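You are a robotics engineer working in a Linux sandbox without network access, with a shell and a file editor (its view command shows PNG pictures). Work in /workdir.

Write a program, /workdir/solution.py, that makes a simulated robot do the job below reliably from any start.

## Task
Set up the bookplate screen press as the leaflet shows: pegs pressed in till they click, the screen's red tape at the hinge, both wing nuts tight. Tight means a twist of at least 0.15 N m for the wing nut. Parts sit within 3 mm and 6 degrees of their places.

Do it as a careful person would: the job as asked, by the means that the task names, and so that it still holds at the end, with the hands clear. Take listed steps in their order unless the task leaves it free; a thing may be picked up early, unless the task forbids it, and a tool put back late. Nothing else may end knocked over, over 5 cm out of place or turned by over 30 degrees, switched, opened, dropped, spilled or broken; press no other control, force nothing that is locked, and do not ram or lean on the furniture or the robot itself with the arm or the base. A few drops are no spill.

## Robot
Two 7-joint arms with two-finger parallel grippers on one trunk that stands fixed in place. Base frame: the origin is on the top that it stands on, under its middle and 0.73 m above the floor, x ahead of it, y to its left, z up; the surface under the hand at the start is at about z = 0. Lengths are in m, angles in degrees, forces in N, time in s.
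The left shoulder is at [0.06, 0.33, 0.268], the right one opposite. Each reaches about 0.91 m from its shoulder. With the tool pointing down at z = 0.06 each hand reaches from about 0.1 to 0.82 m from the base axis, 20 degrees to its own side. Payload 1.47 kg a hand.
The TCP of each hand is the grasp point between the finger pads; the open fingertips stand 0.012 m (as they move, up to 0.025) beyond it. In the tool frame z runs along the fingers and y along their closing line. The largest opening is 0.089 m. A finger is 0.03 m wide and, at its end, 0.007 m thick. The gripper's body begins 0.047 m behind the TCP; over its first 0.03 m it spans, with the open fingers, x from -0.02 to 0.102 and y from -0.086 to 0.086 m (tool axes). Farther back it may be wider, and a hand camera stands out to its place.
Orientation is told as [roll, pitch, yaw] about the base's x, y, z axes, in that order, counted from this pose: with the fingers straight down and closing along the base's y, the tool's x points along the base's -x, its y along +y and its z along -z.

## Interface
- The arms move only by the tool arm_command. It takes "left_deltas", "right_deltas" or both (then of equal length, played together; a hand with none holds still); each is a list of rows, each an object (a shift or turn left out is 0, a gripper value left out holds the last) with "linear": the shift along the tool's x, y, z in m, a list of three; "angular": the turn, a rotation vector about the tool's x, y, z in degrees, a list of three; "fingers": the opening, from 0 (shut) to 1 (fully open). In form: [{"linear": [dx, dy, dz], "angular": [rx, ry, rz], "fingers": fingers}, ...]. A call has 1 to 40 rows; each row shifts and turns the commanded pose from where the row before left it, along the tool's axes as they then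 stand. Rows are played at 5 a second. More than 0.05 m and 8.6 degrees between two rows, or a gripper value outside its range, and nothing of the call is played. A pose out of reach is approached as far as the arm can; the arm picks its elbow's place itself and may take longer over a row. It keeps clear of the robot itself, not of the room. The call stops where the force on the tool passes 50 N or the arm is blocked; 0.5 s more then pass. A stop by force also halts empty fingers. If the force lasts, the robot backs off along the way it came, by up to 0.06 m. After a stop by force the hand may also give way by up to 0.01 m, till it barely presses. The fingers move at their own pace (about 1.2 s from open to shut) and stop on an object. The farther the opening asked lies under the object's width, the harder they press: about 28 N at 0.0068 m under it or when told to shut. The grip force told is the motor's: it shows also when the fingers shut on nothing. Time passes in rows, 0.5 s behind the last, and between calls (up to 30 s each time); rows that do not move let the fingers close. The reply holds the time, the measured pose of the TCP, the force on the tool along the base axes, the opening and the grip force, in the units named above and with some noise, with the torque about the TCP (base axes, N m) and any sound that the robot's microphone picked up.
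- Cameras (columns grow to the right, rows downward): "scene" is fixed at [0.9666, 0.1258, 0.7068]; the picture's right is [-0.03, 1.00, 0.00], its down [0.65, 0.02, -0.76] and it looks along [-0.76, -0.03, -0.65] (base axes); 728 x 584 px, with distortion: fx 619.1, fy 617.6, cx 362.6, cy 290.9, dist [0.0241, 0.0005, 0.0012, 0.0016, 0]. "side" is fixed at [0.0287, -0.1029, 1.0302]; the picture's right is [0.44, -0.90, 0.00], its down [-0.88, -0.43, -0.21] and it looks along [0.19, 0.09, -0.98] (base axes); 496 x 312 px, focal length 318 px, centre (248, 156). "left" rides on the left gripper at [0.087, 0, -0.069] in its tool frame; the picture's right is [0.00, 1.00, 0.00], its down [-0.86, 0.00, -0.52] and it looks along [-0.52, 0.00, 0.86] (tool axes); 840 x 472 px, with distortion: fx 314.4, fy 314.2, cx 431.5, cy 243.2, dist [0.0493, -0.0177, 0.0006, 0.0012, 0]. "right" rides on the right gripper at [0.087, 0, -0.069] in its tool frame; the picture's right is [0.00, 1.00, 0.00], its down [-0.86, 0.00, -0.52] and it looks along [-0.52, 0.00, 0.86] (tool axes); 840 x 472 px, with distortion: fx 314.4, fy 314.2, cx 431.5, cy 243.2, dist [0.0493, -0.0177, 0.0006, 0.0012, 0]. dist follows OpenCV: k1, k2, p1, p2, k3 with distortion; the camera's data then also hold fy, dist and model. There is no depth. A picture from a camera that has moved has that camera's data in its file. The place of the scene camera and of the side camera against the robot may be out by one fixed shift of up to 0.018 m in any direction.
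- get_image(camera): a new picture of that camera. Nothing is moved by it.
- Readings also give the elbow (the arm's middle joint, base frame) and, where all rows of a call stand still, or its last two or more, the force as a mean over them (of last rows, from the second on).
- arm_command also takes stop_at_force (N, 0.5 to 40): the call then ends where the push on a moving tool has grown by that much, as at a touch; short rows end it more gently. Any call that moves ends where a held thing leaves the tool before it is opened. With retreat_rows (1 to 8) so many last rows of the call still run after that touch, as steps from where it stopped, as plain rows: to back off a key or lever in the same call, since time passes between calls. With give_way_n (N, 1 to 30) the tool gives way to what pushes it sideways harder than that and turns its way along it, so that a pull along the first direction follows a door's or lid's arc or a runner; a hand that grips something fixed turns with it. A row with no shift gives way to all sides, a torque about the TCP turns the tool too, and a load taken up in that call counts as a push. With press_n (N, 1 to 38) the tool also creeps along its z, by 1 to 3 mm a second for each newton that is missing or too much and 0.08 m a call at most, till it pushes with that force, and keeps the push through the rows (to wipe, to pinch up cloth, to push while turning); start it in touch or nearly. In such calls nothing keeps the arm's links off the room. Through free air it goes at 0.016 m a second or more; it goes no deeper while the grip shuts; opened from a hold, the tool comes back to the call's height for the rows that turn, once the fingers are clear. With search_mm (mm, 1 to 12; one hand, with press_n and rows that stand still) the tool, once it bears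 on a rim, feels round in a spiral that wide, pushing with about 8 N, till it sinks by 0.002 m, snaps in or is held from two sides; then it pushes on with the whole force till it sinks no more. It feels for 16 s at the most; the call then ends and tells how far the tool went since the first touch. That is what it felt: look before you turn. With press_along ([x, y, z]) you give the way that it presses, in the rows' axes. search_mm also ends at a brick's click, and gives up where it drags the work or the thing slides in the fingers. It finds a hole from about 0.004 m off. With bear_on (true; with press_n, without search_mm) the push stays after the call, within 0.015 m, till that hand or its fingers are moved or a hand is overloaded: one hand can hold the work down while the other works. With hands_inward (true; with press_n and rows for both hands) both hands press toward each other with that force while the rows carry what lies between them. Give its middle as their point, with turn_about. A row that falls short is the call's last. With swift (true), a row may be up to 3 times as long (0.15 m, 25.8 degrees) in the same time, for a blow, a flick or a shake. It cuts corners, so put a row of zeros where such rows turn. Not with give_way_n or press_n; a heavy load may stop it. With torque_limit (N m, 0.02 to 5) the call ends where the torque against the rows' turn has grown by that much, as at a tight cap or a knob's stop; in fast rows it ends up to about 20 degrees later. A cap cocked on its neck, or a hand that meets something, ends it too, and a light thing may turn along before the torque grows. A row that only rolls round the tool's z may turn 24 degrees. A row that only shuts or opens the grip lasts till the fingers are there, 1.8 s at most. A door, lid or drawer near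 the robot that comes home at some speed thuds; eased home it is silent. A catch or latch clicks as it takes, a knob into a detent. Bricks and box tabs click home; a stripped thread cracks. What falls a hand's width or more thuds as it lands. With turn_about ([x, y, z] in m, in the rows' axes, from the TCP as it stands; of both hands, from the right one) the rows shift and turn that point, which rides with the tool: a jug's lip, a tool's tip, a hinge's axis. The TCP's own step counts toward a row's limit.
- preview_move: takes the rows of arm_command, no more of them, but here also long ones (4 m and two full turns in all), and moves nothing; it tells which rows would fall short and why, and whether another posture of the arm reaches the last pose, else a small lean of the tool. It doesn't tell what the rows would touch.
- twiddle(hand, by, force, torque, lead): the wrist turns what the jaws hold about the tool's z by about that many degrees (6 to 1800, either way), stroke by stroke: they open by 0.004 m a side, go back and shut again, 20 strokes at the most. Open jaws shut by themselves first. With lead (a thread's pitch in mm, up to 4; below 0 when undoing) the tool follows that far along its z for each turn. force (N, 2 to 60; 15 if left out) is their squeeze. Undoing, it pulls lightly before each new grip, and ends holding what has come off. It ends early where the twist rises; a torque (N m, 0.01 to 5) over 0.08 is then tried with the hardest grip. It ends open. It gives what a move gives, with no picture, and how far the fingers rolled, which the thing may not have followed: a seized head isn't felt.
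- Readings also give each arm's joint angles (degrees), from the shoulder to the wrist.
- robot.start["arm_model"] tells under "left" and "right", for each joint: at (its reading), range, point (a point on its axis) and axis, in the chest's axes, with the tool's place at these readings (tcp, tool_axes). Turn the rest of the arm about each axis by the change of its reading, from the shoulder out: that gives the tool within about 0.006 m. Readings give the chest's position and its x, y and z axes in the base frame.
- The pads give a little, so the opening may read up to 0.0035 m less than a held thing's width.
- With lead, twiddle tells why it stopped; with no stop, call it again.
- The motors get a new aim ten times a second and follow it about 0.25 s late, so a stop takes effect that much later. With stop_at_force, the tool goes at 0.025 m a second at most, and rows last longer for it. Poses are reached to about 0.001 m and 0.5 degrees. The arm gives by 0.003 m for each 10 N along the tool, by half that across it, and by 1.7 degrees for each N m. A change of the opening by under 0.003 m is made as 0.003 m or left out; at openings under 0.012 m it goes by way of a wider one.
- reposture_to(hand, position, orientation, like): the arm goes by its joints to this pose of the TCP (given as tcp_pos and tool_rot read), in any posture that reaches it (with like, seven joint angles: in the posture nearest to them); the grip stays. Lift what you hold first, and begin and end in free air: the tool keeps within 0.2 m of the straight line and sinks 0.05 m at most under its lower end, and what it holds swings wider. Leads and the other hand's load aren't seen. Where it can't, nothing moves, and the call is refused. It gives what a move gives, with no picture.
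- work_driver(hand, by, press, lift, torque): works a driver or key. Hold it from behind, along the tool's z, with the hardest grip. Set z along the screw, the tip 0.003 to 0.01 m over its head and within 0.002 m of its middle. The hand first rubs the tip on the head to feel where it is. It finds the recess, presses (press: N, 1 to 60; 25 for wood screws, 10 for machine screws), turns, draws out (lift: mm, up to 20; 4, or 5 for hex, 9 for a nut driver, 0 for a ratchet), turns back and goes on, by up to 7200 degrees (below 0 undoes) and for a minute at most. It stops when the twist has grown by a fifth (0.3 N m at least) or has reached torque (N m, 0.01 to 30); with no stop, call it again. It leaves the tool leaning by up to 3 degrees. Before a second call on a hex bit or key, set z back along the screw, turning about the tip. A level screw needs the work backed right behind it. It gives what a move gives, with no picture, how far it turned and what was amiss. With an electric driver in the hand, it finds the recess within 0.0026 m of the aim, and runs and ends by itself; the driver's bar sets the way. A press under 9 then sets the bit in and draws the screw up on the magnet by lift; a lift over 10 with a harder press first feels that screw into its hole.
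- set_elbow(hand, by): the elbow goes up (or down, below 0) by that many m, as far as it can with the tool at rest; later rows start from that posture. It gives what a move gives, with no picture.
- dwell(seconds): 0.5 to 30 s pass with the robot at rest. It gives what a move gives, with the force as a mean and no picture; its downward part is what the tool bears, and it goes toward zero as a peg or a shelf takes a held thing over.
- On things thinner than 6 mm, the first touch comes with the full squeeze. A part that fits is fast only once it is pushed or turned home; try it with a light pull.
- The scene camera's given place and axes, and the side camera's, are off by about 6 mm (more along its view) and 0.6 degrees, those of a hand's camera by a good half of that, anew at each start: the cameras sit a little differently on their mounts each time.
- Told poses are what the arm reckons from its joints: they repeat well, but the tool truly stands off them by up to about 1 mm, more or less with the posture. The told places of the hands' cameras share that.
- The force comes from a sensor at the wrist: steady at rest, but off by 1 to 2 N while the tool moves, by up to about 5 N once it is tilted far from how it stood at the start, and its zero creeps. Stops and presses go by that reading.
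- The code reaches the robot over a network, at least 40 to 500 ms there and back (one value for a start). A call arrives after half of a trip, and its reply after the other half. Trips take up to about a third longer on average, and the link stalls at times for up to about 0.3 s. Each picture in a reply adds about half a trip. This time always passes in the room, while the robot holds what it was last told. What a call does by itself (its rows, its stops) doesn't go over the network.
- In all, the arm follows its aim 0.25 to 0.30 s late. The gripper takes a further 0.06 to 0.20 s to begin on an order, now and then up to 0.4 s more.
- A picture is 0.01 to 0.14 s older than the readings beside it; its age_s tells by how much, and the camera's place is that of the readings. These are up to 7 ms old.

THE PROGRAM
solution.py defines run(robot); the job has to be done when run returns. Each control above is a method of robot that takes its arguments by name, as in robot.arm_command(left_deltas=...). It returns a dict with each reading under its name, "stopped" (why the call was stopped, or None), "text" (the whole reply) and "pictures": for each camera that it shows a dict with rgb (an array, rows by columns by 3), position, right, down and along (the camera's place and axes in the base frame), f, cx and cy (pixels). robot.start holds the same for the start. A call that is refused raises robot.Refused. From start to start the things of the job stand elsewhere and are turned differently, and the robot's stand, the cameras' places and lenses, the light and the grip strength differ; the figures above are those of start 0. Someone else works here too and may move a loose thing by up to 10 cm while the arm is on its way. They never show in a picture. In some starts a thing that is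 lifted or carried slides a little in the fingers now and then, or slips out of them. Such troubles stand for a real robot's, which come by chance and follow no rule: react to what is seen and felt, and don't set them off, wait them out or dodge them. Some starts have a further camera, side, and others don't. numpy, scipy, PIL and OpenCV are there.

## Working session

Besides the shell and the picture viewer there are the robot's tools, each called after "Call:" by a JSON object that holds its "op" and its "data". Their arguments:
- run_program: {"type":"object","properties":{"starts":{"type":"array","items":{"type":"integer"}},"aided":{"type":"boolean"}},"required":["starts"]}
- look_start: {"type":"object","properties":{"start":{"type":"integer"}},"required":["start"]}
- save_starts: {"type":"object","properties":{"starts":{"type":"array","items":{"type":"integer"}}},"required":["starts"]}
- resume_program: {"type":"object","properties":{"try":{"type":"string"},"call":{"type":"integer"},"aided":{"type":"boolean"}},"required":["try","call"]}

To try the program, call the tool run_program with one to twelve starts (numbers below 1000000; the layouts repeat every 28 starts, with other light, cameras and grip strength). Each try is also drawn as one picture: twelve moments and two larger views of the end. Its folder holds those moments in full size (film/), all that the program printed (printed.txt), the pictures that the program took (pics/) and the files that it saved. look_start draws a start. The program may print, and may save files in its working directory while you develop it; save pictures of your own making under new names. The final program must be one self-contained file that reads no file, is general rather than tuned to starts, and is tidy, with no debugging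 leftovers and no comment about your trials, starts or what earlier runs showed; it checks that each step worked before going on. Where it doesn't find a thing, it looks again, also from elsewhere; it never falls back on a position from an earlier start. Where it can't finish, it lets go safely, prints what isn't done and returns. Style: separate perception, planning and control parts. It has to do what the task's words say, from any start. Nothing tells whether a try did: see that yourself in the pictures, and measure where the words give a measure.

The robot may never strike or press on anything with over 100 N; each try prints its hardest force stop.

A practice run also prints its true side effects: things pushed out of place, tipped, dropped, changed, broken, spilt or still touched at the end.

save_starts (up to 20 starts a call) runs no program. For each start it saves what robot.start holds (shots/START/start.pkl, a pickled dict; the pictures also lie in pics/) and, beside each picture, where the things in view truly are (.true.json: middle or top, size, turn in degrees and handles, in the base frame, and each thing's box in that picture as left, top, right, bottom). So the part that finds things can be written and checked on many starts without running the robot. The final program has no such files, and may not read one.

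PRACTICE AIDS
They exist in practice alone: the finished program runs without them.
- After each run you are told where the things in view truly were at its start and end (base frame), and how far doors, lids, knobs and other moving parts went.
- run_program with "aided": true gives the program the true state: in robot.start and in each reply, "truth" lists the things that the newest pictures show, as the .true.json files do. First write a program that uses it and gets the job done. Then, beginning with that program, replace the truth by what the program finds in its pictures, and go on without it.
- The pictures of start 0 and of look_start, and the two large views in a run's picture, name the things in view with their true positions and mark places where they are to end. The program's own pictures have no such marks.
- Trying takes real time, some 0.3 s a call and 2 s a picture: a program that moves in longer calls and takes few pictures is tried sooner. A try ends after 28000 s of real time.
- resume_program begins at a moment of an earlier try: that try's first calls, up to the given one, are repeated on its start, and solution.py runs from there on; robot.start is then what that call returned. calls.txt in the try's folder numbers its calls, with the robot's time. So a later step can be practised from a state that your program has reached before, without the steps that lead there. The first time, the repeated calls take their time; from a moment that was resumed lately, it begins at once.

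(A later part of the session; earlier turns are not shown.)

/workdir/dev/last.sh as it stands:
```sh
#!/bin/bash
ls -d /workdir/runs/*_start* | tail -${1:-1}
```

Call:
{"op": "run_program", "data": {"starts": [191,169,170,171,172,175,177,178,179,180,192,194], "aided": true}}

```text
start 191: the program ran to its end; ended at 1669 s after 998 calls; force stops 0; side effects: none; picture: runs/033_start191/film.png
truly, at the start (base frame, m): teal platen middle [0.426, 0.314, 0.006], turned 32.0 degrees; bookplate screen middle [0.402, 0.153, 0.01], turned -99.0 degrees; red clamp jaw middle [0.17, -0.009, 0.005], turned -174.0 degrees; white spacer middle [0.17, -0.208, 0.005], turned -133.0 degrees; red clamp jaw middle [0.094, 0.112, 0.005], turned -174.0 degrees; white spacer middle [0.186, -0.306, 0.005], turned -11.0 degrees; small squeegee middle [0.432, -0.221, 0.026], turned -89.0 degrees; yellow register peg middle [0.317, -0.288, 0.016], turned -88.0 degrees; yellow register peg middle [0.319, -0.332, 0.016], turned -88.0 degrees; yellow register peg middle [0.32, -0.376, 0.016], turned -88.0 degrees; black rest peg middle [0.272, -0.311, 0.016], turned -88.0 degrees; black rest peg middle [0.132, -0.403, 0.008], turned -35.0 degrees; wing nut middle [0.43, -0.265, 0.007], turned -64.0 degrees; wing nut middle [0.498, -0.36, 0.01], turned -63.0 degrees; leaflet middle [0.631, -0.062, 0.133], turned -89.0 degrees; hinge bar middle [0.427, -0.07, 0.034], turned to -0.0 degrees (shut 0.0, open 70.0)
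truly, at the end (base frame, m): teal platen middle [0.333, -0.072, 0.026], turned -91.0 degrees; bookplate screen middle [0.334, -0.071, 0.045], turned -91.0 degrees; red clamp jaw middle [0.419, -0.018, 0.048], turned -92.0 degrees; white spacer middle [0.423, -0.018, 0.067], turned -149.0 degrees; red clamp jaw middle [0.417, -0.127, 0.048], turned -94.0 degrees; small squeegee middle [0.322, -0.181, 0.046], turned -91.0 degrees; black rest peg middle [0.267, -0.138, 0.023], turned -131.0 degrees; wing nut middle [0.422, -0.128, 0.081], turned -113.0 degrees; wing nut middle [0.424, -0.018, 0.081], turned -145.0 degrees; peg rack middle [0.311, -0.356, 0.011], turned -88.0 degrees; jaw rest middle [0.257, 0.15, 0.013], turned -90.0 degrees
truly, parts that move: hinge bar turns from 0 (shut) to 70 (open) degrees: -0 at the start, -0 to 0.3 on the way, 0.2 at the end
real 2484s cpu 92s

start 169: the program ran to its end; ended at 1935 s after 1155 calls; force stops 2, the hardest at 50 N; side effects: none; picture: runs/033_start169/film.png
truly, at the start (base frame, m): teal platen middle [0.153, 0.223, 0.006], turned 94.0 degrees; bookplate screen middle [0.422, 0.391, 0.01], turned 7.0 degrees; red clamp jaw middle [0.128, 0.414, 0.005], turned -113.0 degrees; white spacer middle [0.206, -0.181, 0.005], turned 143.0 degrees; red clamp jaw middle [0.126, 0.026, 0.005], turned 31.0 degrees; white spacer middle [0.231, -0.076, 0.005], turned 1.0 degrees; small squeegee middle [0.448, -0.324, 0.026], turned 97.0 degrees; yellow register peg middle [0.345, -0.085, 0.016], turned -89.0 degrees; yellow register peg middle [0.128, -0.116, 0.007], turned -27.0 degrees; yellow register peg middle [0.346, -0.172, 0.016], turned -89.0 degrees; black rest peg middle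 [0.182, 0.014, 0.008], turned 13.0 degrees; black rest peg middle [0.077, -0.062, 0.008], turned -28.0 degrees; wing nut middle [0.446, -0.142, 0.007], turned -127.0 degrees; wing nut middle [0.527, -0.17, 0.007], turned 68.0 degrees; hinge bar middle [0.427, 0.08, 0.034], turned to -0.0 degrees (shut 0.0, open 70.0); screen press board middle [0.356, 0.07, 0.02], turned -90.0 degrees
truly, at the end (base frame, m): teal platen middle [0.335, 0.079, 0.026], turned 90.0 degrees; bookplate screen middle [0.334, 0.079, 0.045], turned -90.0 degrees; red clamp jaw middle [0.419, 0.025, 0.048], turned -90.0 degrees; white spacer middle [0.425, 0.134, 0.067], turned -84.0 degrees; red clamp jaw middle [0.42, 0.134, 0.048], turned -90.0 degrees; white spacer middle [0.425, 0.025, 0.067], turned 149.0 degrees; small squeegee middle [0.323, -0.03, 0.046], turned 89.0 degrees; black rest peg middle [0.27, 0.148, 0.023], turned 132.0 degrees; wing nut middle [0.425, 0.134, 0.081], turned 60.0 degrees; wing nut middle [0.425, 0.024, 0.081], turned 43.0 degrees; jaw rest middle [0.257, 0.3, 0.013], turned -90.0 degrees
truly, parts that move: hinge bar turns from 0 (shut) to 70 (open) degrees: -0 at the start, -0 to 0.2 on the way, 0.2 at the end
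jaw 2: the jaw slipped out of the fingers
jaw 2: the jaw slipped out of the fingers
jaw 2: the left hand was stopped in row 2 (left hand): the force on the tool passed its limit at 50 N (the readings are from after the stop); the commanded pose is now the measured one
clearing the left hand: the jaw slipped out of the fingers
jaw 2: the left hand did not reach its goal
jaw 2: the left hand was stopped in row 4 (left hand): the held thing left the tool; the commanded pose is now the measured one
jaw 2: no hand can bring the jaw from where it lies to its place
jaw 2: the jaw slipped out of the fingers
jaw 2: no hand can bring the jaw from where it lies to its place
jaw 2: the jaw slipped out of the fingers
jaw 2: the jaw slipped out of the fingers
jaw 2: the fingers did not close on the jaw
real 2540s cpu 122s

start 170: the program ran to its end; ended at 1887 s after 1185 calls; force stops 0; side effects: none; picture: runs/033_start170/film.png
truly, at the start (base frame, m): teal platen middle [0.307, 0.589, 0.006], turned 16.0 degrees; bookplate screen middle [0.415, 0.41, 0.01], turned -88.0 degrees; red clamp jaw middle [0.182, 0.604, 0.005], turned 167.0 degrees; white spacer middle [0.445, -0.175, 0.005], turned -97.0 degrees; red clamp jaw middle [0.168, 0.339, 0.005], turned -102.0 degrees; white spacer middle [0.197, 0.262, 0.005], turned 112.0 degrees; small squeegee middle [0.589, -0.116, 0.026], turned -35.0 degrees; yellow register peg middle [0.396, -0.01, 0.007], turned -163.0 degrees; yellow register peg middle [0.309, -0.041, 0.016], turned -91.0 degrees; yellow register peg middle [0.308, -0.085, 0.016], turned -91.0 degrees; black rest peg middle [0.263, -0.018, 0.016], turned -91.0 degrees; black rest peg middle [0.109, -0.026, 0.008], turned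 164.0 degrees; wing nut middle [0.464, 0.002, 0.007], turned -164.0 degrees; wing nut middle [0.408, -0.101, 0.007], turned 38.0 degrees; hinge bar middle [0.427, 0.18, 0.034], turned to -0.0 degrees (shut 0.0, open 70.0); leaflet middle [0.615, 0.202, 0.133], turned -90.0 degrees
truly, at the end (base frame, m): teal platen middle [0.335, 0.179, 0.026], turned -90.0 degrees; bookplate screen middle [0.334, 0.18, 0.044], turned -90.0 degrees; red clamp jaw middle [0.42, 0.235, 0.048], turned -93.0 degrees; white spacer middle [0.424, 0.234, 0.067], turned -33.0 degrees; red clamp jaw middle [0.419, 0.125, 0.048], turned -93.0 degrees; white spacer middle [0.424, 0.124, 0.067], turned 96.0 degrees; small squeegee middle [0.325, 0.07, 0.046], turned -90.0 degrees; wing nut middle [0.425, 0.234, 0.081], turned -132.0 degrees; wing nut middle [0.425, 0.124, 0.081], turned -119.0 degrees; jaw rest middle [0.257, 0.4, 0.013], turned -90.0 degrees
truly, parts that move: hinge bar turns from 0 (shut) to 70 (open) degrees: -0 at the start, -0 to 0.4 on the way, 0.2 at the end
wing nut 1: the fingers did not close on the wing nut
wing nut 2: the fingers did not close on the wing nut
wing nut 2: the fingers did not close on the wing nut
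real 2654s cpu 104s

start 171: the program ran to its end; ended at 1482 s after 1046 calls; force stops 0; side effects: none; picture: runs/033_start171/film.png
truly, at the start (base frame, m): teal platen middle [0.223, 0.561, 0.006], turned -179.0 degrees; bookplate screen middle [0.376, 0.47, 0.01], turned -81.0 degrees; red clamp jaw middle [0.1, 0.154, 0.005], turned 88.0 degrees; white spacer middle [0.429, -0.045, 0.005], turned -2.0 degrees; red clamp jaw middle [0.202, 0.34, 0.02], turned 67.0 degrees; white spacer middle [0.336, -0.186, 0.005], turned -144.0 degrees; small squeegee middle [0.165, -0.145, 0.026], turned -16.0 degrees; yellow register peg middle [0.279, 0.0, 0.016], turned -93.0 degrees; yellow register peg middle [0.277, -0.043, 0.016], turned -93.0 degrees; yellow register peg middle [0.274, -0.087, 0.016], turned -93.0 degrees; black rest peg middle [0.06, 0.068, 0.008], turned 33.0 degrees; black rest peg middle [0.177, -0.037, 0.008], turned -75.0 degrees; wing nut middle [0.385, 0.008, 0.007], turned -13.0 degrees; wing nut middle [0.417, -0.115, 0.007], turned 112.0 degrees; hinge bar middle [0.377, 0.18, 0.034], turned to -0.0 degrees (shut 0.0, open 70.0); leaflet middle [0.571, 0.143, 0.133], turned -91.0 degrees
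truly, at the end (base frame, m): teal platen middle [0.285, 0.18, 0.026], turned -90.0 degrees; bookplate screen middle [0.284, 0.18, 0.044], turned -90.0 degrees; red clamp jaw middle [0.369, 0.237, 0.048], turned -93.0 degrees; white spacer middle [0.375, 0.125, 0.067], turned 12.0 degrees; red clamp jaw middle [0.369, 0.125, 0.048], turned -90.0 degrees; white spacer middle [0.375, 0.236, 0.067], turned 46.0 degrees; small squeegee middle [0.274, 0.07, 0.046], turned -90.0 degrees; yellow register peg middle [0.321, 0.205, 0.022], turned 73.0 degrees; yellow register peg middle [0.321, 0.155, 0.022], turned -95.0 degrees; yellow register peg middle [0.284, 0.234, 0.022], turned 178.0 degrees; black rest peg middle [0.22, 0.112, 0.022], turned -17.0 degrees; black rest peg middle [0.219, 0.248, 0.022], turned -86.0 degrees; wing nut middle [0.375, 0.126, 0.081], turned 36.0 degrees; wing nut middle [0.374, 0.236, 0.081], turned 116.0 degrees; jaw rest middle [0.226, 0.384, 0.013], turned -98.0 degrees; screen press board middle [0.305, 0.17, 0.02], turned -90.0 degrees
truly, parts that move: hinge bar turns from 0 (shut) to 70 (open) degrees: -0 at the start, -0 to 0.2 on the way, 0.2 at the end
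black peg 2: the fingers did not close on the black peg
real 2134s cpu 77s

start 172: the program ran to its end; ended at 1535 s after 1110 calls; force stops 0; side effects: none; picture: runs/033_start172/film.png
truly, at the start (base frame, m): teal platen middle [0.175, 0.209, 0.006], turned 88.0 degrees; bookplate screen middle [0.402, 0.042, 0.01], turned 173.0 degrees; red clamp jaw middle [0.282, 0.245, 0.005], turned -153.0 degrees; white spacer middle [0.399, -0.506, 0.005], turned 164.0 degrees; red clamp jaw middle [0.128, -0.188, 0.005], turned 101.0 degrees; white spacer middle [0.192, -0.403, 0.005], turned -11.0 degrees; small squeegee middle [0.19, -0.493, 0.008], turned 142.0 degrees; yellow register peg middle [0.308, -0.342, 0.016], turned -88.0 degrees; yellow register peg middle [0.31, -0.386, 0.016], turned -88.0 degrees; yellow register peg middle [0.432, -0.463, 0.007], turned 163.0 degrees; black rest peg middle [0.263, -0.366, 0.016], turned -88.0 degrees; black rest peg middle [0.265, -0.41, 0.016], turned -88.0 degrees; wing nut middle [0.466, -0.416, 0.007], turned -146.0 degrees; wing nut middle [0.631, -0.382, 0.007], turned -13.0 degrees; hinge bar middle [0.427, -0.17, 0.034], turned to -0.0 degrees (shut 0.0, open 70.0); screen press board middle [0.356, -0.18, 0.02], turned -90.0 degrees
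truly, at the end (base frame, m): teal platen middle [0.334, -0.17, 0.026], turned 90.0 degrees; bookplate screen middle [0.334, -0.17, 0.045], turned -90.0 degrees; red clamp jaw middle [0.42, -0.114, 0.048], turned -93.0 degrees; white spacer middle [0.425, -0.115, 0.067], turned 113.0 degrees; red clamp jaw middle [0.419, -0.224, 0.048], turned -94.0 degrees; white spacer middle [0.424, -0.225, 0.067], turned 155.0 degrees; small squeegee middle [0.325, -0.279, 0.046], turned -90.0 degrees; yellow register peg middle [0.371, -0.195, 0.022], turned 49.0 degrees; yellow register peg middle [0.335, -0.116, 0.023], turned -58.0 degrees; yellow register peg middle [0.371, -0.145, 0.022], turned -86.0 degrees; black rest peg middle [0.27, -0.102, 0.023], turned 16.0 degrees; black rest peg middle [0.27, -0.238, 0.023], turned -39.0 degrees; wing nut middle [0.425, -0.115, 0.081], turned -149.0 degrees; wing nut middle [0.425, -0.225, 0.081], turned -95.0 degrees; peg rack middle [0.303, -0.41, 0.011], turned -88.0 degrees; screen press board middle [0.356, -0.18, 0.02], turned -90.0 degrees
truly, parts that move: hinge bar turns from 0 (shut) to 70 (open) degrees: -0 at the start, -0 to 0.4 on the way, 0.3 at the end
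wing nut 1: the right hand did not reach its goal
wing nut 2: the fingers did not close on the wing nut
wing nut 2: the fingers did not close on the wing nut
wing nut 2: the fingers did not close on the wing nut
real 2266s cpu 147s

start 175: the program ran to its end; ended at 1396 s after 1028 calls; force stops 0; side effects: none; picture: runs/033_start175/film.png
truly, at the start (base frame, m): teal platen middle [0.121, 0.514, 0.006], turned -60.0 degrees; bookplate screen middle [0.405, 0.432, 0.01], turned 96.0 degrees; red clamp jaw middle [0.385, 0.272, 0.005], turned 75.0 degrees; white spacer middle [0.473, -0.024, 0.005], turned -95.0 degrees; red clamp jaw middle [0.147, 0.268, 0.005], turned 17.0 degrees; white spacer middle [0.6, -0.122, 0.005], turned 106.0 degrees; small squeegee middle [0.467, -0.181, 0.026], turned -110.0 degrees; yellow register peg middle [0.326, -0.051, 0.016], turned -91.0 degrees; yellow register peg middle [0.325, -0.095, 0.016], turned -91.0 degrees; yellow register peg middle [0.325, -0.139, 0.016], turned -91.0 degrees; black rest peg middle [0.145, -0.079, 0.008], turned 175.0 degrees; black rest peg middle [0.196, -0.012, 0.008], turned 166.0 degrees; wing nut middle [0.449, -0.064, 0.01], turned -88.0 degrees; wing nut middle [0.521, -0.12, 0.007], turned 60.0 degrees; hinge bar middle [0.427, 0.13, 0.034], turned to -0.0 degrees (shut 0.0, open 70.0); leaflet middle [0.625, 0.132, 0.133], turned -92.0 degrees
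truly, at the end (base frame, m): teal platen middle [0.335, 0.13, 0.026], turned 90.0 degrees; bookplate screen middle [0.335, 0.13, 0.044], turned -90.0 degrees; red clamp jaw middle [0.42, 0.185, 0.048], turned -92.0 degrees; white spacer middle [0.424, 0.185, 0.067], turned -88.0 degrees; red clamp jaw middle [0.419, 0.076, 0.048], turned -93.0 degrees; white spacer middle [0.425, 0.075, 0.067], turned -46.0 degrees; small squeegee middle [0.324, 0.02, 0.046], turned 90.0 degrees; black rest peg middle [0.269, 0.198, 0.022], turned 135.0 degrees; black rest peg middle [0.269, 0.062, 0.022], turned 97.0 degrees; wing nut middle [0.424, 0.185, 0.081], turned -129.0 degrees; wing nut middle [0.424, 0.075, 0.081], turned -103.0 degrees; jaw rest middle [0.257, 0.35, 0.013], turned -90.0 degrees
truly, parts that move: hinge bar turns from 0 (shut) to 70 (open) degrees: -0 at the start, -0 to 0.2 on the way, 0.2 at the end
platen: the left hand was stopped (left hand): the held thing left the tool; the commanded pose is now the measured one
real 2138s cpu 77s

start 177: the program ran to its end; ended at 1376 s after 977 calls; force stops 0; side effects: none; picture: runs/033_start177/film.png
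truly, at the start (base frame, m): teal platen middle [0.209, 0.547, 0.006], turned -170.0 degrees; bookplate screen middle [0.385, 0.385, 0.01], turned -95.0 degrees; red clamp jaw middle [0.09, 0.211, 0.005], turned 35.0 degrees; white spacer middle [0.374, -0.274, 0.005], turned -43.0 degrees; red clamp jaw middle [0.182, 0.116, 0.005], turned -111.0 degrees; white spacer middle [0.545, -0.191, 0.005], turned -61.0 degrees; small squeegee middle [0.176, -0.15, 0.026], turned 0.0 degrees; yellow register peg middle [0.305, -0.059, 0.016], turned -90.0 degrees; yellow register peg middle [0.408, -0.114, 0.007], turned 143.0 degrees; yellow register peg middle [0.466, -0.159, 0.007], turned 4.0 degrees; black rest peg middle [0.259, -0.081, 0.016], turned -90.0 degrees; black rest peg middle [0.259, -0.125, 0.016], turned -90.0 degrees; wing nut middle [0.439, -0.047, 0.007], turned -42.0 degrees; wing nut middle [0.591, -0.106, 0.007], turned -63.0 degrees; hinge bar middle [0.427, 0.13, 0.034], turned to -0.0 degrees (shut 0.0, open 70.0); leaflet middle [0.609, 0.153, 0.133], turned -91.0 degrees
truly, at the end (base frame, m): teal platen middle [0.334, 0.129, 0.026], turned 90.0 degrees; bookplate screen middle [0.335, 0.13, 0.045], turned -90.0 degrees; red clamp jaw middle [0.42, 0.075, 0.048], turned -93.0 degrees; white spacer middle [0.425, 0.075, 0.067], turned -87.0 degrees; red clamp jaw middle [0.421, 0.185, 0.048], turned -91.0 degrees; white spacer middle [0.425, 0.184, 0.067], turned 105.0 degrees; small squeegee middle [0.325, 0.02, 0.046], turned -90.0 degrees; black rest peg middle [0.27, 0.062, 0.022], turned 12.0 degrees; wing nut middle [0.425, 0.185, 0.081], turned 35.0 degrees; wing nut middle [0.425, 0.075, 0.081], turned -103.0 degrees; jaw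 rest middle [0.257, 0.35, 0.013], turned -90.0 degrees
truly, parts that move: hinge bar turns from 0 (shut) to 70 (open) degrees: -0 at the start, -0 to 0.3 on the way, 0.2 at the end
real 1980s cpu 67s

start 178: the program ran to its end; ended at 1516 s after 1056 calls; force stops 0; side effects: none; picture: runs/033_start178/film.png
truly, at the start (base frame, m): teal platen middle [0.196, 0.561, 0.006], turned -146.0 degrees; bookplate screen middle [0.367, 0.444, 0.01], turned -89.0 degrees; red clamp jaw middle [0.13, 0.422, 0.005], turned -25.0 degrees; white spacer middle [0.255, -0.192, 0.005], turned 132.0 degrees; red clamp jaw middle [0.15, 0.25, 0.005], turned 165.0 degrees; white spacer middle [0.361, -0.123, 0.005], turned -159.0 degrees; small squeegee middle [0.305, -0.252, 0.026], turned -8.0 degrees; yellow register peg middle [0.281, -0.01, 0.007], turned 76.0 degrees; yellow register peg middle [0.299, -0.066, 0.007], turned 9.0 degrees; yellow register peg middle [0.289, -0.107, 0.007], turned 62.0 degrees; black rest peg middle [0.114, -0.042, 0.016], turned -86.0 degrees; black rest peg middle [0.117, -0.086, 0.016], turned -86.0 degrees; wing nut middle [0.403, -0.02, 0.007], turned 67.0 degrees; wing nut middle [0.466, -0.09, 0.007], turned -98.0 degrees; leaflet middle [0.571, 0.201, 0.133], turned -92.0 degrees; hinge bar middle [0.377, 0.18, 0.034], turned to -0.0 degrees (shut 0.0, open 70.0)
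truly, at the end (base frame, m): bookplate screen middle [0.285, 0.179, 0.045], turned -90.0 degrees; red clamp jaw middle [0.369, 0.235, 0.049], turned -92.0 degrees; white spacer middle [0.375, 0.235, 0.067], turned 83.0 degrees; red clamp jaw middle [0.37, 0.126, 0.049], turned -94.0 degrees; white spacer middle [0.375, 0.124, 0.067], turned 18.0 degrees; small squeegee middle [0.275, 0.07, 0.046], turned -90.0 degrees; yellow register peg middle [0.285, 0.234, 0.022], turned -89.0 degrees; yellow register peg middle [0.322, 0.205, 0.023], turned -178.0 degrees; yellow register peg middle [0.322, 0.155, 0.022], turned -175.0 degrees; black rest peg middle [0.22, 0.112, 0.022], turned -84.0 degrees; black rest peg middle [0.22, 0.248, 0.023], turned -103.0 degrees; wing nut middle [0.375, 0.125, 0.081], turned 16.0 degrees; wing nut middle [0.375, 0.235, 0.082], turned 36.0 degrees; jaw rest middle [0.207, 0.4, 0.013], turned -90.0 degrees; screen press board middle [0.306, 0.17, 0.02], turned -90.0 degrees; hinge bar middle [0.376, 0.18, 0.034], turned to 0.4 degrees (shut 0.0, open 70.0)
truly, parts that move: hinge bar turns from 0 (shut) to 70 (open) degrees: -0 at the start, -0 to 0.4 on the way, 0.4 at the end
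real 2172s cpu 88s

start 179: the program ran to its end; ended at 1138 s after 896 calls; force stops 0; side effects: none; picture: runs/033_start179/film.png
truly, at the start (base frame, m): teal platen middle [0.191, 0.398, 0.006], turned -72.0 degrees; bookplate screen middle [0.406, 0.353, 0.01], turned 67.0 degrees; red clamp jaw middle [0.094, 0.206, 0.005], turned -45.0 degrees; white spacer middle [0.485, -0.363, 0.005], turned 100.0 degrees; red clamp jaw middle [0.126, 0.128, 0.005], turned 56.0 degrees; white spacer middle [0.194, -0.094, 0.005], turned 42.0 degrees; small squeegee middle [0.501, -0.088, 0.026], turned 8.0 degrees; yellow register peg middle [0.369, -0.175, 0.016], turned -109.0 degrees; yellow register peg middle [0.354, -0.216, 0.016], turned -109.0 degrees; yellow register peg middle [0.34, -0.258, 0.016], turned -109.0 degrees; black rest peg middle [0.1, -0.156, 0.008], turned 60.0 degrees; black rest peg middle [0.303, -0.222, 0.016], turned -109.0 degrees; wing nut middle [0.477, -0.178, 0.01], turned -91.0 degrees; wing nut middle [0.459, -0.267, 0.007], turned 116.0 degrees; hinge bar middle [0.427, 0.03, 0.034], turned to -0.0 degrees (shut 0.0, open 70.0); leaflet middle [0.629, 0.03, 0.133], turned -90.0 degrees
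truly, at the end (base frame, m): teal platen middle [0.334, 0.03, 0.026], turned 90.0 degrees; bookplate screen middle [0.334, 0.03, 0.045], turned -90.0 degrees; red clamp jaw middle [0.42, -0.024, 0.048], turned -92.0 degrees; white spacer middle [0.425, -0.024, 0.067], turned -137.0 degrees; red clamp jaw middle [0.419, 0.086, 0.048], turned -91.0 degrees; white spacer middle [0.425, 0.085, 0.067], turned 10.0 degrees; small squeegee middle [0.325, -0.08, 0.046], turned -90.0 degrees; black rest peg middle [0.27, -0.038, 0.023], turned -121.0 degrees; wing nut middle [0.425, -0.025, 0.081], turned 143.0 degrees; wing nut middle [0.425, 0.085, 0.081], turned -172.0 degrees; jaw rest middle [0.257, 0.25, 0.013], turned -90.0 degrees; peg rack middle [0.338, -0.236, 0.011], turned -109.0 degrees
truly, parts that move: hinge bar turns from 0 (shut) to 70 (open) degrees: -0 at the start, -0 to 0.4 on the way, 0.3 at the end
real 1686s cpu 65s

start 180: the program ran to its end; ended at 1355 s after 974 calls; force stops 0; side effects: none; picture: runs/033_start180/film.png
truly, at the start (base frame, m): teal platen middle [0.34, 0.504, 0.006], turned -114.0 degrees; bookplate screen middle [0.406, 0.259, 0.01], turned -92.0 degrees; red clamp jaw middle [0.16, 0.016, 0.005], turned -71.0 degrees; red clamp jaw middle [0.198, 0.148, 0.005], turned -163.0 degrees; white spacer middle [0.47, -0.124, 0.005], turned 8.0 degrees; small squeegee middle [0.523, -0.251, 0.026], turned 84.0 degrees; yellow register peg middle [0.335, -0.139, 0.016], turned -94.0 degrees; yellow register peg middle [0.331, -0.183, 0.016], turned -94.0 degrees; yellow register peg middle [0.328, -0.227, 0.016], turned -94.0 degrees; black rest peg middle [0.166, -0.169, 0.008], turned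 87.0 degrees; black rest peg middle [0.12, -0.096, 0.008], turned -99.0 degrees; wing nut middle [0.518, -0.111, 0.01], turned -66.0 degrees; wing nut middle [0.498, -0.198, 0.007], turned 142.0 degrees; hinge bar middle [0.427, 0.03, 0.034], turned to -0.0 degrees (shut 0.0, open 70.0); leaflet middle [0.619, 0.142, 0.133], turned -86.0 degrees; screen press board middle [0.356, 0.02, 0.02], turned -90.0 degrees
truly, at the end (base frame, m): teal platen middle [0.335, 0.03, 0.026], turned 90.0 degrees; bookplate screen middle [0.334, 0.031, 0.044], turned -90.0 degrees; red clamp jaw middle [0.419, -0.025, 0.048], turned -91.0 degrees; white spacer middle [0.425, -0.025, 0.067], turned -120.0 degrees; red clamp jaw middle [0.419, 0.085, 0.048], turned -92.0 degrees; small squeegee middle [0.324, -0.08, 0.046], turned -90.0 degrees; black rest peg middle [0.27, 0.098, 0.022], turned 106.0 degrees; black rest peg middle [0.27, -0.038, 0.022], turned -124.0 degrees; wing nut middle [0.425, -0.025, 0.081], turned 22.0 degrees; jaw rest middle [0.257, 0.25, 0.013], turned -90.0 degrees; peg rack middle [0.322, -0.206, 0.011], turned -94.0 degrees
truly, parts that move: hinge bar turns from 0 (shut) to 70 (open) degrees: -0 at the start, -0 to 0.2 on the way, 0.2 at the end
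real 2094s cpu 77s

start 192: the program ran to its end; ended at 1353 s after 1066 calls; force stops 0; side effects: none; picture: runs/033_start192/film.png
truly, at the start (base frame, m): teal platen middle [0.177, 0.251, 0.006], turned -80.0 degrees; bookplate screen middle [0.493, 0.139, 0.01], turned 70.0 degrees; red clamp jaw middle [0.164, 0.027, 0.005], turned 41.0 degrees; red clamp jaw middle [0.167, 0.143, 0.005], turned -178.0 degrees; white spacer middle [0.173, -0.265, 0.005], turned 97.0 degrees; small squeegee middle [0.4, -0.411, 0.026], turned -177.0 degrees; yellow register peg middle [0.322, -0.346, 0.016], turned -91.0 degrees; yellow register peg middle [0.321, -0.39, 0.016], turned -91.0 degrees; yellow register peg middle [0.32, -0.434, 0.016], turned -91.0 degrees; black rest peg middle [0.215, -0.371, 0.008], turned -94.0 degrees; black rest peg middle [0.275, -0.411, 0.016], turned -91.0 degrees; wing nut middle [0.485, -0.334, 0.007], turned -16.0 degrees; wing nut middle [0.476, -0.459, 0.01], turned -67.0 degrees; hinge bar middle [0.427, -0.17, 0.034], turned to -0.0 degrees (shut 0.0, open 70.0); leaflet middle [0.616, -0.206, 0.133], turned -89.0 degrees; screen press board middle [0.356, -0.18, 0.02], turned -90.0 degrees
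truly, at the end (base frame, m): teal platen middle [0.336, -0.173, 0.026], turned -91.0 degrees; bookplate screen middle [0.336, -0.172, 0.044], turned -91.0 degrees; red clamp jaw middle [0.422, -0.118, 0.048], turned -94.0 degrees; white spacer middle [0.428, -0.119, 0.067], turned 109.0 degrees; red clamp jaw middle [0.42, -0.229, 0.048], turned -93.0 degrees; white spacer middle [0.425, -0.23, 0.067], turned 84.0 degrees; small squeegee middle [0.324, -0.283, 0.046], turned -91.0 degrees; wing nut middle [0.425, -0.229, 0.081], turned 29.0 degrees; wing nut middle [0.427, -0.119, 0.081], turned -141.0 degrees; peg rack middle [0.312, -0.414, 0.011], turned -91.0 degrees; screen press board middle [0.357, -0.183, 0.02], turned -91.0 degrees
truly, parts that move: hinge bar turns from 0 (shut) to 70 (open) degrees: -0 at the start, -0 to 0.2 on the way, 0.2 at the end
real 2140s cpu 75s

start 194: the program ran to its end; ended at 1317 s after 1010 calls; force stops 0; side effects: none; picture: runs/033_start194/film.png
truly, at the start (base frame, m): teal platen middle [0.372, 0.57, 0.006], turned 128.0 degrees; bookplate screen middle [0.409, 0.343, 0.01], turned -92.0 degrees; red clamp jaw middle [0.146, 0.236, 0.005], turned -63.0 degrees; white spacer middle [0.149, -0.129, 0.005], turned 50.0 degrees; red clamp jaw middle [0.146, 0.122, 0.005], turned -179.0 degrees; white spacer middle [0.502, -0.213, 0.005], turned 20.0 degrees; small squeegee middle [0.424, -0.125, 0.026], turned -86.0 degrees; yellow register peg middle [0.31, -0.034, 0.016], turned -91.0 degrees; yellow register peg middle [0.309, -0.078, 0.016], turned -91.0 degrees; yellow register peg middle [0.429, -0.244, 0.007], turned -11.0 degrees; black rest peg middle [0.264, -0.055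, 0.016], turned -91.0 degrees; black rest peg middle [0.263, -0.099, 0.016], turned -91.0 degrees; wing nut middle [0.444, -0.041, 0.007], turned 71.0 degrees; wing nut middle [0.59, -0.161, 0.007], turned -9.0 degrees; peg rack middle [0.301, -0.102, 0.011], turned -91.0 degrees; hinge bar middle [0.427, 0.13, 0.034], turned to -0.0 degrees (shut 0.0, open 70.0)
truly, at the end (base frame, m): teal platen middle [0.335, 0.13, 0.026], turned -90.0 degrees; bookplate screen middle [0.335, 0.13, 0.045], turned -90.0 degrees; red clamp jaw middle [0.419, 0.075, 0.048], turned -92.0 degrees; white spacer middle [0.425, 0.185, 0.067], turned 111.0 degrees; red clamp jaw middle [0.42, 0.185, 0.048], turned -93.0 degrees; white spacer middle [0.424, 0.074, 0.067], turned -92.0 degrees; small squeegee middle [0.325, 0.019, 0.046], turned -90.0 degrees; wing nut middle [0.425, 0.184, 0.081], turned -105.0 degrees; wing nut middle [0.425, 0.074, 0.081], turned 13.0 degrees; jaw rest middle [0.257, 0.35, 0.013], turned -90.0 degrees
truly, parts that move: hinge bar turns from 0 (shut) to 70 (open) degrees: -0 at the start, -0 to 0.3 on the way, 0.3 at the end
real 1989s cpu 76s
```

```bash
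cd /workdir; cp -r src old/src_ctx8a; cat dev/nt.sh dev/ctx.sh; grep -n "^# " runs/033_start169/trace.txt | awk '/STEP 9/,/STEP 10/' | grep -v "route\|measure_board\|discover  missing: " | cut -c1-190
```

```text
#!/bin/bash
# notes of a run
d=${D:-$(/workdir/dev/last.sh)}
grep '^#' $d/trace.txt | sed -e 's/  */ /g; s/\[ /[/g; s/ \]/]/g; s/^# //; s/ cpu0\.[0-9]//' | grep -v '^discover missing:$' | cut -c1-${W:-220}
#!/bin/bash
# ctx.sh RUN PATTERN [before] [after] : trace lines round a pattern
grep -B${3:-6} -A${4:-2} -m${M:-99} "$2" /workdir/runs/$1/trace.txt | sed -e "s/  */ /g; s/M\[[^]]*\]//; s/ {}//g; s/like\[[^]]*\]//; s/\[ /[/g; s/ \]/]/g; s/, / /g; s/arm_c //; s/ cpu0\.[0-9]//; s/{'stop_at_force': 8.0}/saf/; s/  */ /g" | cut -c1-${W:-260}
679:# STEP 9 jaw 2
680:# PICK jaw [128.3 413.7   6.6] left cost3.0 slant37 open74
689:# remeasure jaw True [-1.1 -0.  -1. ][ 0.5  0.6 -1. ] sc1.15>1.38  TRUE d[-0.2  0.1  0.3] y-113.0 t23 cpu1.7
696:# PRINT jaw 2: the jaw slipped out of the fingers
704:# discover jaw[112. 420.   6.]1.25 missing: cpu0.4
705:# PICK jaw [111.6 419.6   6. ] left cost3.1 slant37 open74
712:# remeasure jaw True [-0.7 -0.2 -0.4][ 0.2  0.3 -0.8] sc1.25>1.37  TRUE d[0.1 0.7 0.4] y-110.0 t23 cpu1.2
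720:# PRINT jaw 2: the jaw slipped out of the fingers
727:# discover jaw[ 93. 424.   5.]1.16 missing: cpu0.4
728:# PICK jaw [ 93.3 423.6   4.9] left cost3.2 slant37 open74
734:# remeasure jaw True [0.1 0.5 0.4][-0.2  0.2 -0.5] sc1.16>1.38  TRUE d[0.4 0.1 0.3] y-106.0 t23 cpu1.3
741:# PRINT jaw 2: the left hand was stopped in row 2 (left hand): the force on the tool passed its limit at 50 N (the readings are from after the stop); the commanded pose is now the measur
745:# LAYDOWN
755:# PRINT clearing the left hand: the jaw slipped out of the fingers
763:# discover  missing:jaw cpu9.4
768:# PRINT jaw 2: the left hand did not reach its goal
776:# discover  missing:jaw cpu5.2
783:# discover jaw[ 77. 426.   5.]1.24 missing: cpu5.0
784:# PICK jaw [ 77.5 426.3   5.3] left cost3.2 slant37 open74
791:# remeasure jaw True [-0.5  0.5  0.2][-0.   0.5 -0.6] sc1.24>1.37  TRUE d[ 0.1 -0.   0.3] y-102.0 t23 cpu1.3
798:# PRINT jaw 2: the left hand was stopped in row 4 (left hand): the held thing left the tool; the commanded pose is now the measured one
805:# discover jaw[ 59. 423.   6.]1.07 missing: cpu0.6
806:# forget jaw [ 58.8 422.9   6.1] cpu0.0
807:# PRINT jaw 2: no hand can bring the jaw from where it lies to its place
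814:# discover jaw[ 60. 430.   5.]1.20 missing: cpu0.4
815:# PICK jaw [ 59.9 430.4   5.2] left cost3.2 slant37 open74
821:# remeasure jaw True [-0.4  0.1 -0. ][-0.2  0.3 -0.7] sc1.20>1.38  TRUE d[0.5 0.6 0.1] y-99.0 t23 cpu1.3
829:# PRINT jaw 2: the jaw slipped out of the fingers
837:# discover jaw[ 43. 425.   6.]1.05 missing: cpu0.5
838:# forget jaw [ 43.2 424.6   6.4] cpu0.0
839:# PRINT jaw 2: no hand can bring the jaw from where it lies to its place
846:# discover jaw[ 41. 431.   5.]1.22 missing: cpu0.5
847:# PICK jaw [ 41.4 431.3   5.2] left cost3.2 slant37 open74
853:# remeasure jaw True [-0.2  0.  -0.2][-0.3  0.3 -0.9] sc1.22>1.37  TRUE d[ 0.3  0.4 -0. ] y-96.0 t23 cpu1.2
860:# PRINT jaw 2: the jaw slipped out of the fingers
867:# discover jaw[ 24. 434.   5.]1.26 missing: cpu0.5
868:# PICK jaw [ 24.1 433.8   5.4] left cost3.1 slant37 open74
874:# remeasure jaw True [-0.4 -0.1  0.1][-0.1  0.8 -1.1] sc1.26>1.37  TRUE d[0.6 0.7 0.5] y-92.0 t23 cpu1.3
882:# PRINT jaw 2: the jaw slipped out of the fingers
890:# discover jaw[  6. 432.   5.]1.29 missing: cpu0.4
891:# PICK jaw [  6.3 431.7   5. ] left cost3.0 slant37 open74
898:# remeasure jaw True [-0.3  0.2  0.3][ 0.7  0.9 -1.4] sc1.29>1.38  TRUE d[-0.2  0.   0.2] y-90.0 t23 cpu1.2
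905:# PRINT jaw 2: the fingers did not close on the jaw
907:# PICK jaw [  5.8 432.    5.2] left cost3.1 slant37 open78
913:# remeasure jaw True [-13.6   3.2   6.3][ 1.1 -0.5  3.8] sc1.38>1.30  TRUE d[-0.1  0.2  0.7] y-87.0 t23 cpu1.7
915:# PICK jaw [ -9.1 435.2   5.7] left cost3.0 slant37 open73
921:# remeasure jaw True [-0.2  0.2  0. ][-0.1 -0.1 -0. ] sc1.30>1.30  TRUE d[-0.2  0.3  0.6] y-87.0 t23 cpu1.3
929:# LAYDOWN
948:# lower limit2.0 above-0.7 off[-0.1  0.1] F[-0.4  0.1  2.2] click0 cpu0.0
954:# remeasure jaw True [-2.3 -0.3  0.5][-17.6   0.5 -41.7] sc0.00>1.40  TRUE d[-0.1 -0.   0.1] y108.0 t23 cpu0.4
956:# PICK jaw [386.9 277.    5.1] left cost0.0 slant23 open38
961:# remeasure jaw True [0.3 0.2 0. ][ 0.3 -0.2 -0. ] sc1.40>1.40  TRUE d[-0.2 -0.3  0.2] y108.0 t23 cpu1.2
976:# fit_load jaw v1 (False,) [-0.1 -0.   0.7][ 0.  0. -0.] TRUE d[ 0.2 -0.8  0.3] y-90.0 t0 cpu0.1
998:# lower limit5.0 above0.6 off[ 0.1 -0.3] F[-1.4  0.7  5.5] click0 cpu0.0
1006:# inspect jaw True [-0.1  0.2  0. ][-0.1 -0.4  0.2] TRUE d[-0.   0.4 -0. ] y-90.0 t0 cpu0.3
1007:# STATE 9 call 750
1008:# STEP 10 spacer 1
```

View /workdir/runs/033_start180/film.png

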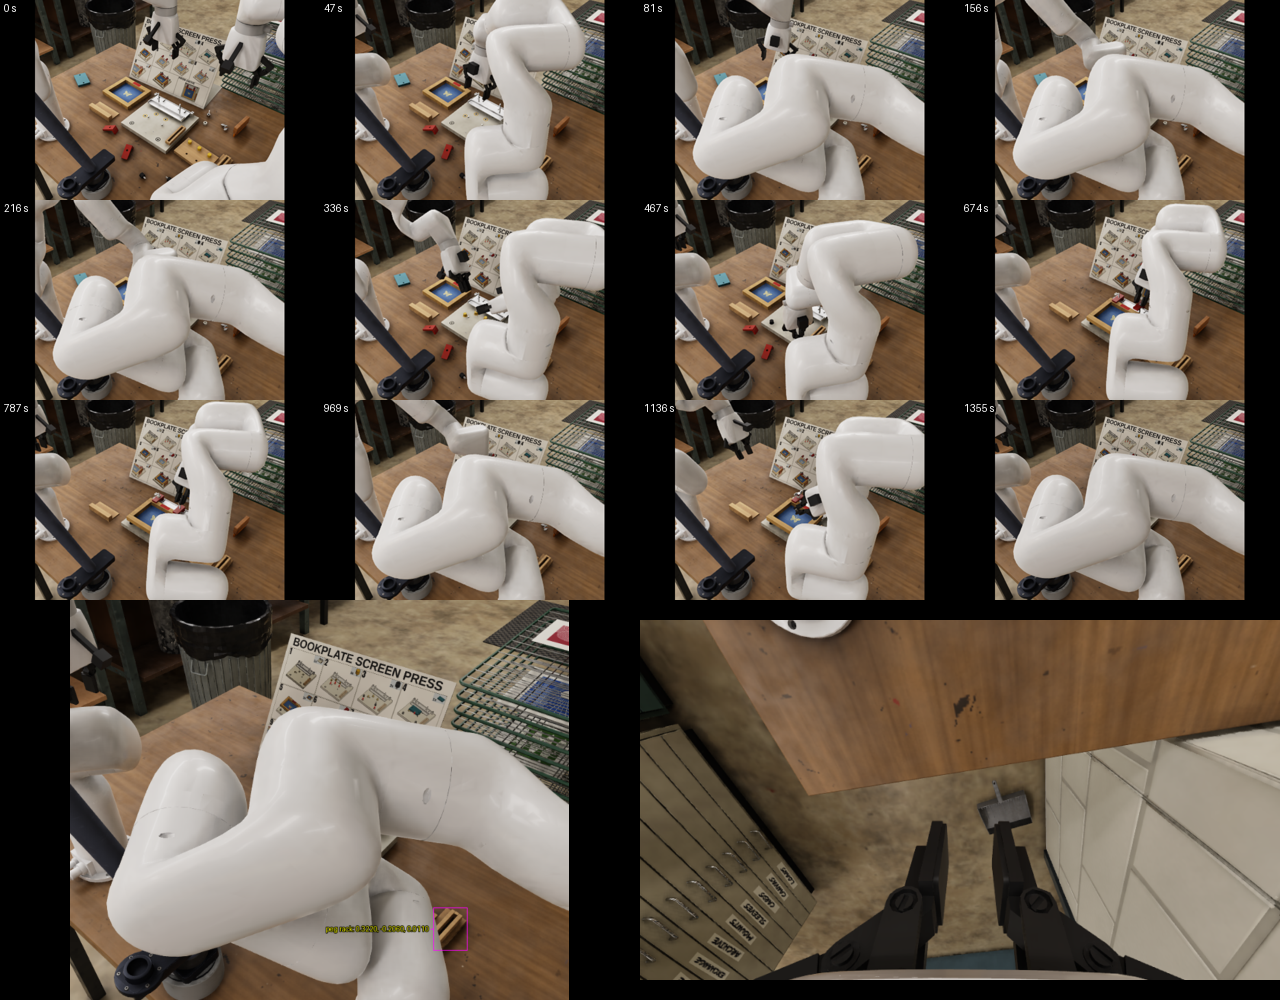

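```bash
cd /workdir && sed -n '689,697p;734,756p;921,929p' runs/033_start169/trace.txt | sed -e "s/  */ /g; s/ {}//g; s/like\[[^]]*\]//; s/\[ /[/g; s/ \]/]/g; s/, / /g; s/arm_c //; s/{'stop_at_force': 8.0}/saf/; s/q\[[^]]*\]//" | cut -c1-230; grep "^# inspect" runs/033_start180/trace.txt | tail -9 | cut -c1-150; cat dev/lib3.py
```

```text
# remeasure jaw True [-1.1 -0. -1.][0.5 0.6 -1.] sc1.15>1.38 TRUE d[-0.2 0.1 0.3] y-113.0 t23 cpu1.7
# discover missing: cpu0.0
524 828.4 l 1 p[142. 442.3 72.9] r[-0.9 -36.2 -114.1] F[-0.7 -0.3 -0.7] M[-0.01 -0.05 0.06] w73.9/0.1 
525 830.9 l 8 saf p[132.7 423.9 42.5] r[-0.9 -36.3 -114.1] F[-0.9 -0.2 -0.2] M[0.0 -0.1 0.08] w73.9/0.1 
526 832.2 l 2 saf p[130.5 419. 36.9] r[-0.9 -36.3 -114.1] F[-0.9 -0.4 -0.7] M[-0.01 -0.08 0.07] w73.9/0.1 
527 834.7 l 1 p[132.8 421.2 42.] r[-0.9 -36.0 -113.9] F[2.9 -2.2 17.9] M[0.02 0.11 0.06] w38.0/26.0 
528 836.8 l 4 p[132.5 420.6 56.6] r[-0.4 -36.4 -114.2] F[0.5 -1.7 8.7] M[-0.08 -0.09 0.05] w0.0/22.0  {'stopped': 'e held thing left the tool; the commanded pose is now the measured one'}
# PRINT jaw 2: the jaw slipped out of the fingers
529 838.3 dwell l 0 p[132.2 420.6 56.7] r[-0.4 -36.2 -114.1] F[0.5 -0.8 6.6] M[-0.03 -0.15 0.08] w0.0/21.6 
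# remeasure jaw True [0.1 0.5 0.4][-0.2 0.2 -0.5] sc1.16>1.38 TRUE d[0.4 0.1 0.3] y-106.0 t23 cpu1.3
# discover missing: cpu0.0
555 887.6 l 1 p[102.8 455.2 71.4] r[-0.2 -36.9 -106.7] F[-0.8 -0.4 -0.5] M[-0.01 -0.07 0.06] w73.5/0.0 
556 890.1 l 8 saf p[96.6 434.6 42.6] r[-0.2 -36.9 -106.6] F[-0.8 -0.1 -0.6] M[-0.04 -0.07 0.07] w73.5/0.0 
557 891.5 l 2 saf p[95.4 430.4 35.7] r[-0.2 -36.9 -106.6] F[-0.8 0.0 -0.9] M[-0.07 -0.07 0.08] w73.5/0.1 
558 893.6 l 1 p[96.8 432.2 40.8] r[-0.8 -37.0 -106.2] F[1.7 -1.4 18.9] M[0.04 0.23 0.08] w40.5/26.2 
559 894.9 l 4 p[98.2 433.2 46.2] r[-0.8 -37.0 -106.2] F[2.4 -2.0 14.9] M[-0.06 -0.03 -0.01] w28.3/16.5  {'stopped': 's are from after the stop); the commanded pose is now the measured one'}
# PRINT jaw 2: the left hand was stopped in row 2 (left hand): the force on the tool passed its limit at 50 N (the readings are from after the stop); the commanded pose is now the measured one
560 896.3 dwell l 0 p[98.5 433.5 46.7] r[-1.1 -37.1 -105.8] F[4.3 -2.5 15.9] M[-0.05 0.04 0.06] w26.4/23.7 
561 897.8 l 7 saf p[97.1 431.8 60.8] r[-0.9 -36.9 -105.9] F[-0.5 -0.5 -0.6] M[0.0 -0.04 0.03] w0.0/11.1  {'stopped': 'e held thing left the tool; the commanded pose is now the measured one'}
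562 900.5 l 9 saf p[105.3 457.3 96.6] r[-0.9 -37.0 -106.0] F[-1.2 -0.5 -0.8] M[-0.01 -0.11 0.09] w0.0/22.6 
# LAYDOWN
# route 4 [15. 15.] [65. 21. -0. 116. 11. 79. 13.] cpu0.0
563 902.1 repos l 0 p[106. 457.7 130.4] r[-0.9 -36.9 -106.0] F[-0.9 -0.3 -1.1] M[-0.07 -0.07 0.07]  w0.0/22.8 
564 903.9 repos l 0 p[220.6 438. 144.2] r[-1.1 -37.0 -135.8] F[-0.7 -0.3 -1.1] M[-0.04 0.0 0.03]  w0.0/22.3 
565 906.4 repos l 0 p[311.6 324.8 148.7] r[-1.2 -36.6 -165.7] F[-0.5 -0.2 -0.6] M[0.02 -0.01 0.0]  w0.0/22.4 
566 908.2 repos l 0 p[309.2 145.2 143.5] r[-1.3 -36.9 164.4] F[-0.4 -0.3 -0.5] M[0.05 0.0 -0.03]  w0.0/22.9 
567 910.8 repos l 0 p[178.6 -17.7 129.8] r[-0.4 -36.8 133.5] F[-0.6 -0.6 -0.6] M[0.12 -0.04 -0.07]  w0.0/22.4 
568 912.8 repos l 0 p[178.1 -18.4 81.3] r[-0.4 -37.0 133.4] F[-0.4 -0.1 -0.3] M[0.04 -0.03 -0.03]  w0.0/22.3 
569 914.0 l 1 p[165.9 -5.8 57.9] r[-0.3 -37.0 133.4] F[-0.5 -0.1 -0.3] M[0.04 -0.04 -0.03] w0.0/22.7 
570 915.5 dwell l 0 p[166. -5.7 58.1] r[-0.4 -37.0 133.4] F[-0.6 -0.3 -0.4] M[0.07 -0.05 -0.05] w0.0/22.9 
# PRINT clearing the left hand: the jaw slipped out of the fingers
571 916.8 dwell l 0 p[166. -5.6 58.1] r[-0.4 -37.0 133.4] F[-0.5 -0.3 -0.4] M[0.08 -0.03 -0.05] w0.0/23.0 
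# remeasure jaw True [-0.2 0.2 0.][-0.1 -0.1 -0.] sc1.30>1.30 TRUE d[-0.2 0.3 0.6] y-87.0 t23 cpu1.3
# discover missing: cpu0.0
682 1147.9 l 1 p[-33.7 457.4 72.6] r[0.2 -37.1 -42.0] F[-0.8 -0.5 -1.4] M[-0.04 -0.18 0.08] w72.8/0.1 
683 1150.4 l 8 saf p[-17.1 442.6 42.8] r[0.2 -37.1 -42.0] F[-1.0 -0.8 -1.0] M[0.03 -0.18 0.12] w72.8/0.0 
684 1151.7 l 2 saf p[-14. 439.3 36.3] r[0.2 -37.1 -42.0] F[-0.7 -0.7 -1.0] M[0.01 -0.14 0.1] w72.8/0.1 
685 1153.6 l 1 p[-14.1 439.4 36.7] r[0.2 -37.1 -41.9] F[-0.9 -0.6 -0.7] M[0.03 -0.19 0.11] w23.9/27.9 
686 1155.4 l 4 p[-14.5 439.5 53.1] r[0.2 -37.0 -41.9] F[-0.9 -0.6 -1.3] M[0.02 -0.15 0.1] w23.9/27.6 
687 1156.5 l 1 p[-26.5 450.9 75.3] r[0.2 -37.1 -41.9] F[-1.1 -0.6 -1.7] M[0.0 -0.2 0.12] w23.9/27.9 
# LAYDOWN
# inspect spacer True [ 0.7 -0.   0. ][-0.   0.2  0.1] TRUE d[-0.7  0.3 -0.5] y38.0 t0 cpu0.3
# inspect spacer True [-0.1 -0.5  0. ][ 0.1  0.  -0. ] TRUE d[-0.5  0.1 -0.5] y-108.0 t0 cpu0.3
# inspect wing nut True [0.1 0.3 6.2][ 0.2  0.3 -1. ] TRUE d[-0.5  0.2  0. ] y90.0 t0 cpu0.4
# inspect wing nut True [-0.1  0.2  5.9][-0.1  0.2  0.3] TRUE d[-0.9  0.1 -0.3] y90.0 t0 cpu0.4
# inspect wing nut True [ 0.3 -0.2  0.9][  0.1  -0.4 162.7] TRUE d[-0.5  0.1  0.7] y-107.0 t0 cpu0.4
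# inspect wing nut True [ 0.  -0.1  6.2][-0.2  0.3 -1.8] TRUE d[-0.7  0.3 -0. ] y88.0 t0 cpu0.4
# inspect wing nut True [-0.2 -0.1  5.6][-0.1  0.2 -1. ] TRUE d[-0.9  0.1 -0.6] y88.0 t0 cpu0.4
# inspect wing nut True [-0.   0.1  0.3][ -0.3  -0.  112.2] TRUE d[-0.5  0.1  0.1] y22.0 t0 cpu0.4
# inspect squeegee True [0.3 0.2 0. ][-0.4 -1.  -0. ] TRUE d[ 0.1  0.3 -0. ] y-90.0 t0 cpu0.3
exec(open('/workdir/dev/lib2.py').read())
import subprocess,time
exec(open('/workdir/dev/spy.py').read())
def last(): return '/workdir/'+subprocess.check_output('/workdir/dev/last.sh').decode().strip().replace('/workdir/','')
class FakeRobot:
    Refused=KeyError
    def __init__(s,st): s.start=st
def restore(d,k):
    st=pickle.load(open(f'{d}/state{k}.pkl','rb')); job=Job(FakeRobot({**start(int(d.split('start')[-1])%28),**st['start']})); load_state(job,st); return job
class Pics:
    def __init__(s,d,job): s.d=d; s.log=[p for f in sorted(glob.glob(d+'/log*.pkl')) for p in pickle.load(open(f,'rb'))]; s.job=job
    def __getitem__(s,i):
        p=dict(s.log[i]); h=p['hand']; r=p['read']; p['rgb']=cv2.imdecode(p.pop('png'),1); H=s.job.rig.hands[h]; O=s.job.rig.other(H); H.reply=O.reply=r
        v=View(p,H.pose,H.opening,H.camera,O.blocks()+H.kinematics.column()); v.read=r; v.tag=p['tag']; v.side=h; v.truth=p.get('truth'); v.n=p['n']; return v
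def near(b,x,y): return min(b.loose,key=lambda t:np.hypot(t.middle[0]*1e3-x,t.middle[1]*1e3-y))
```

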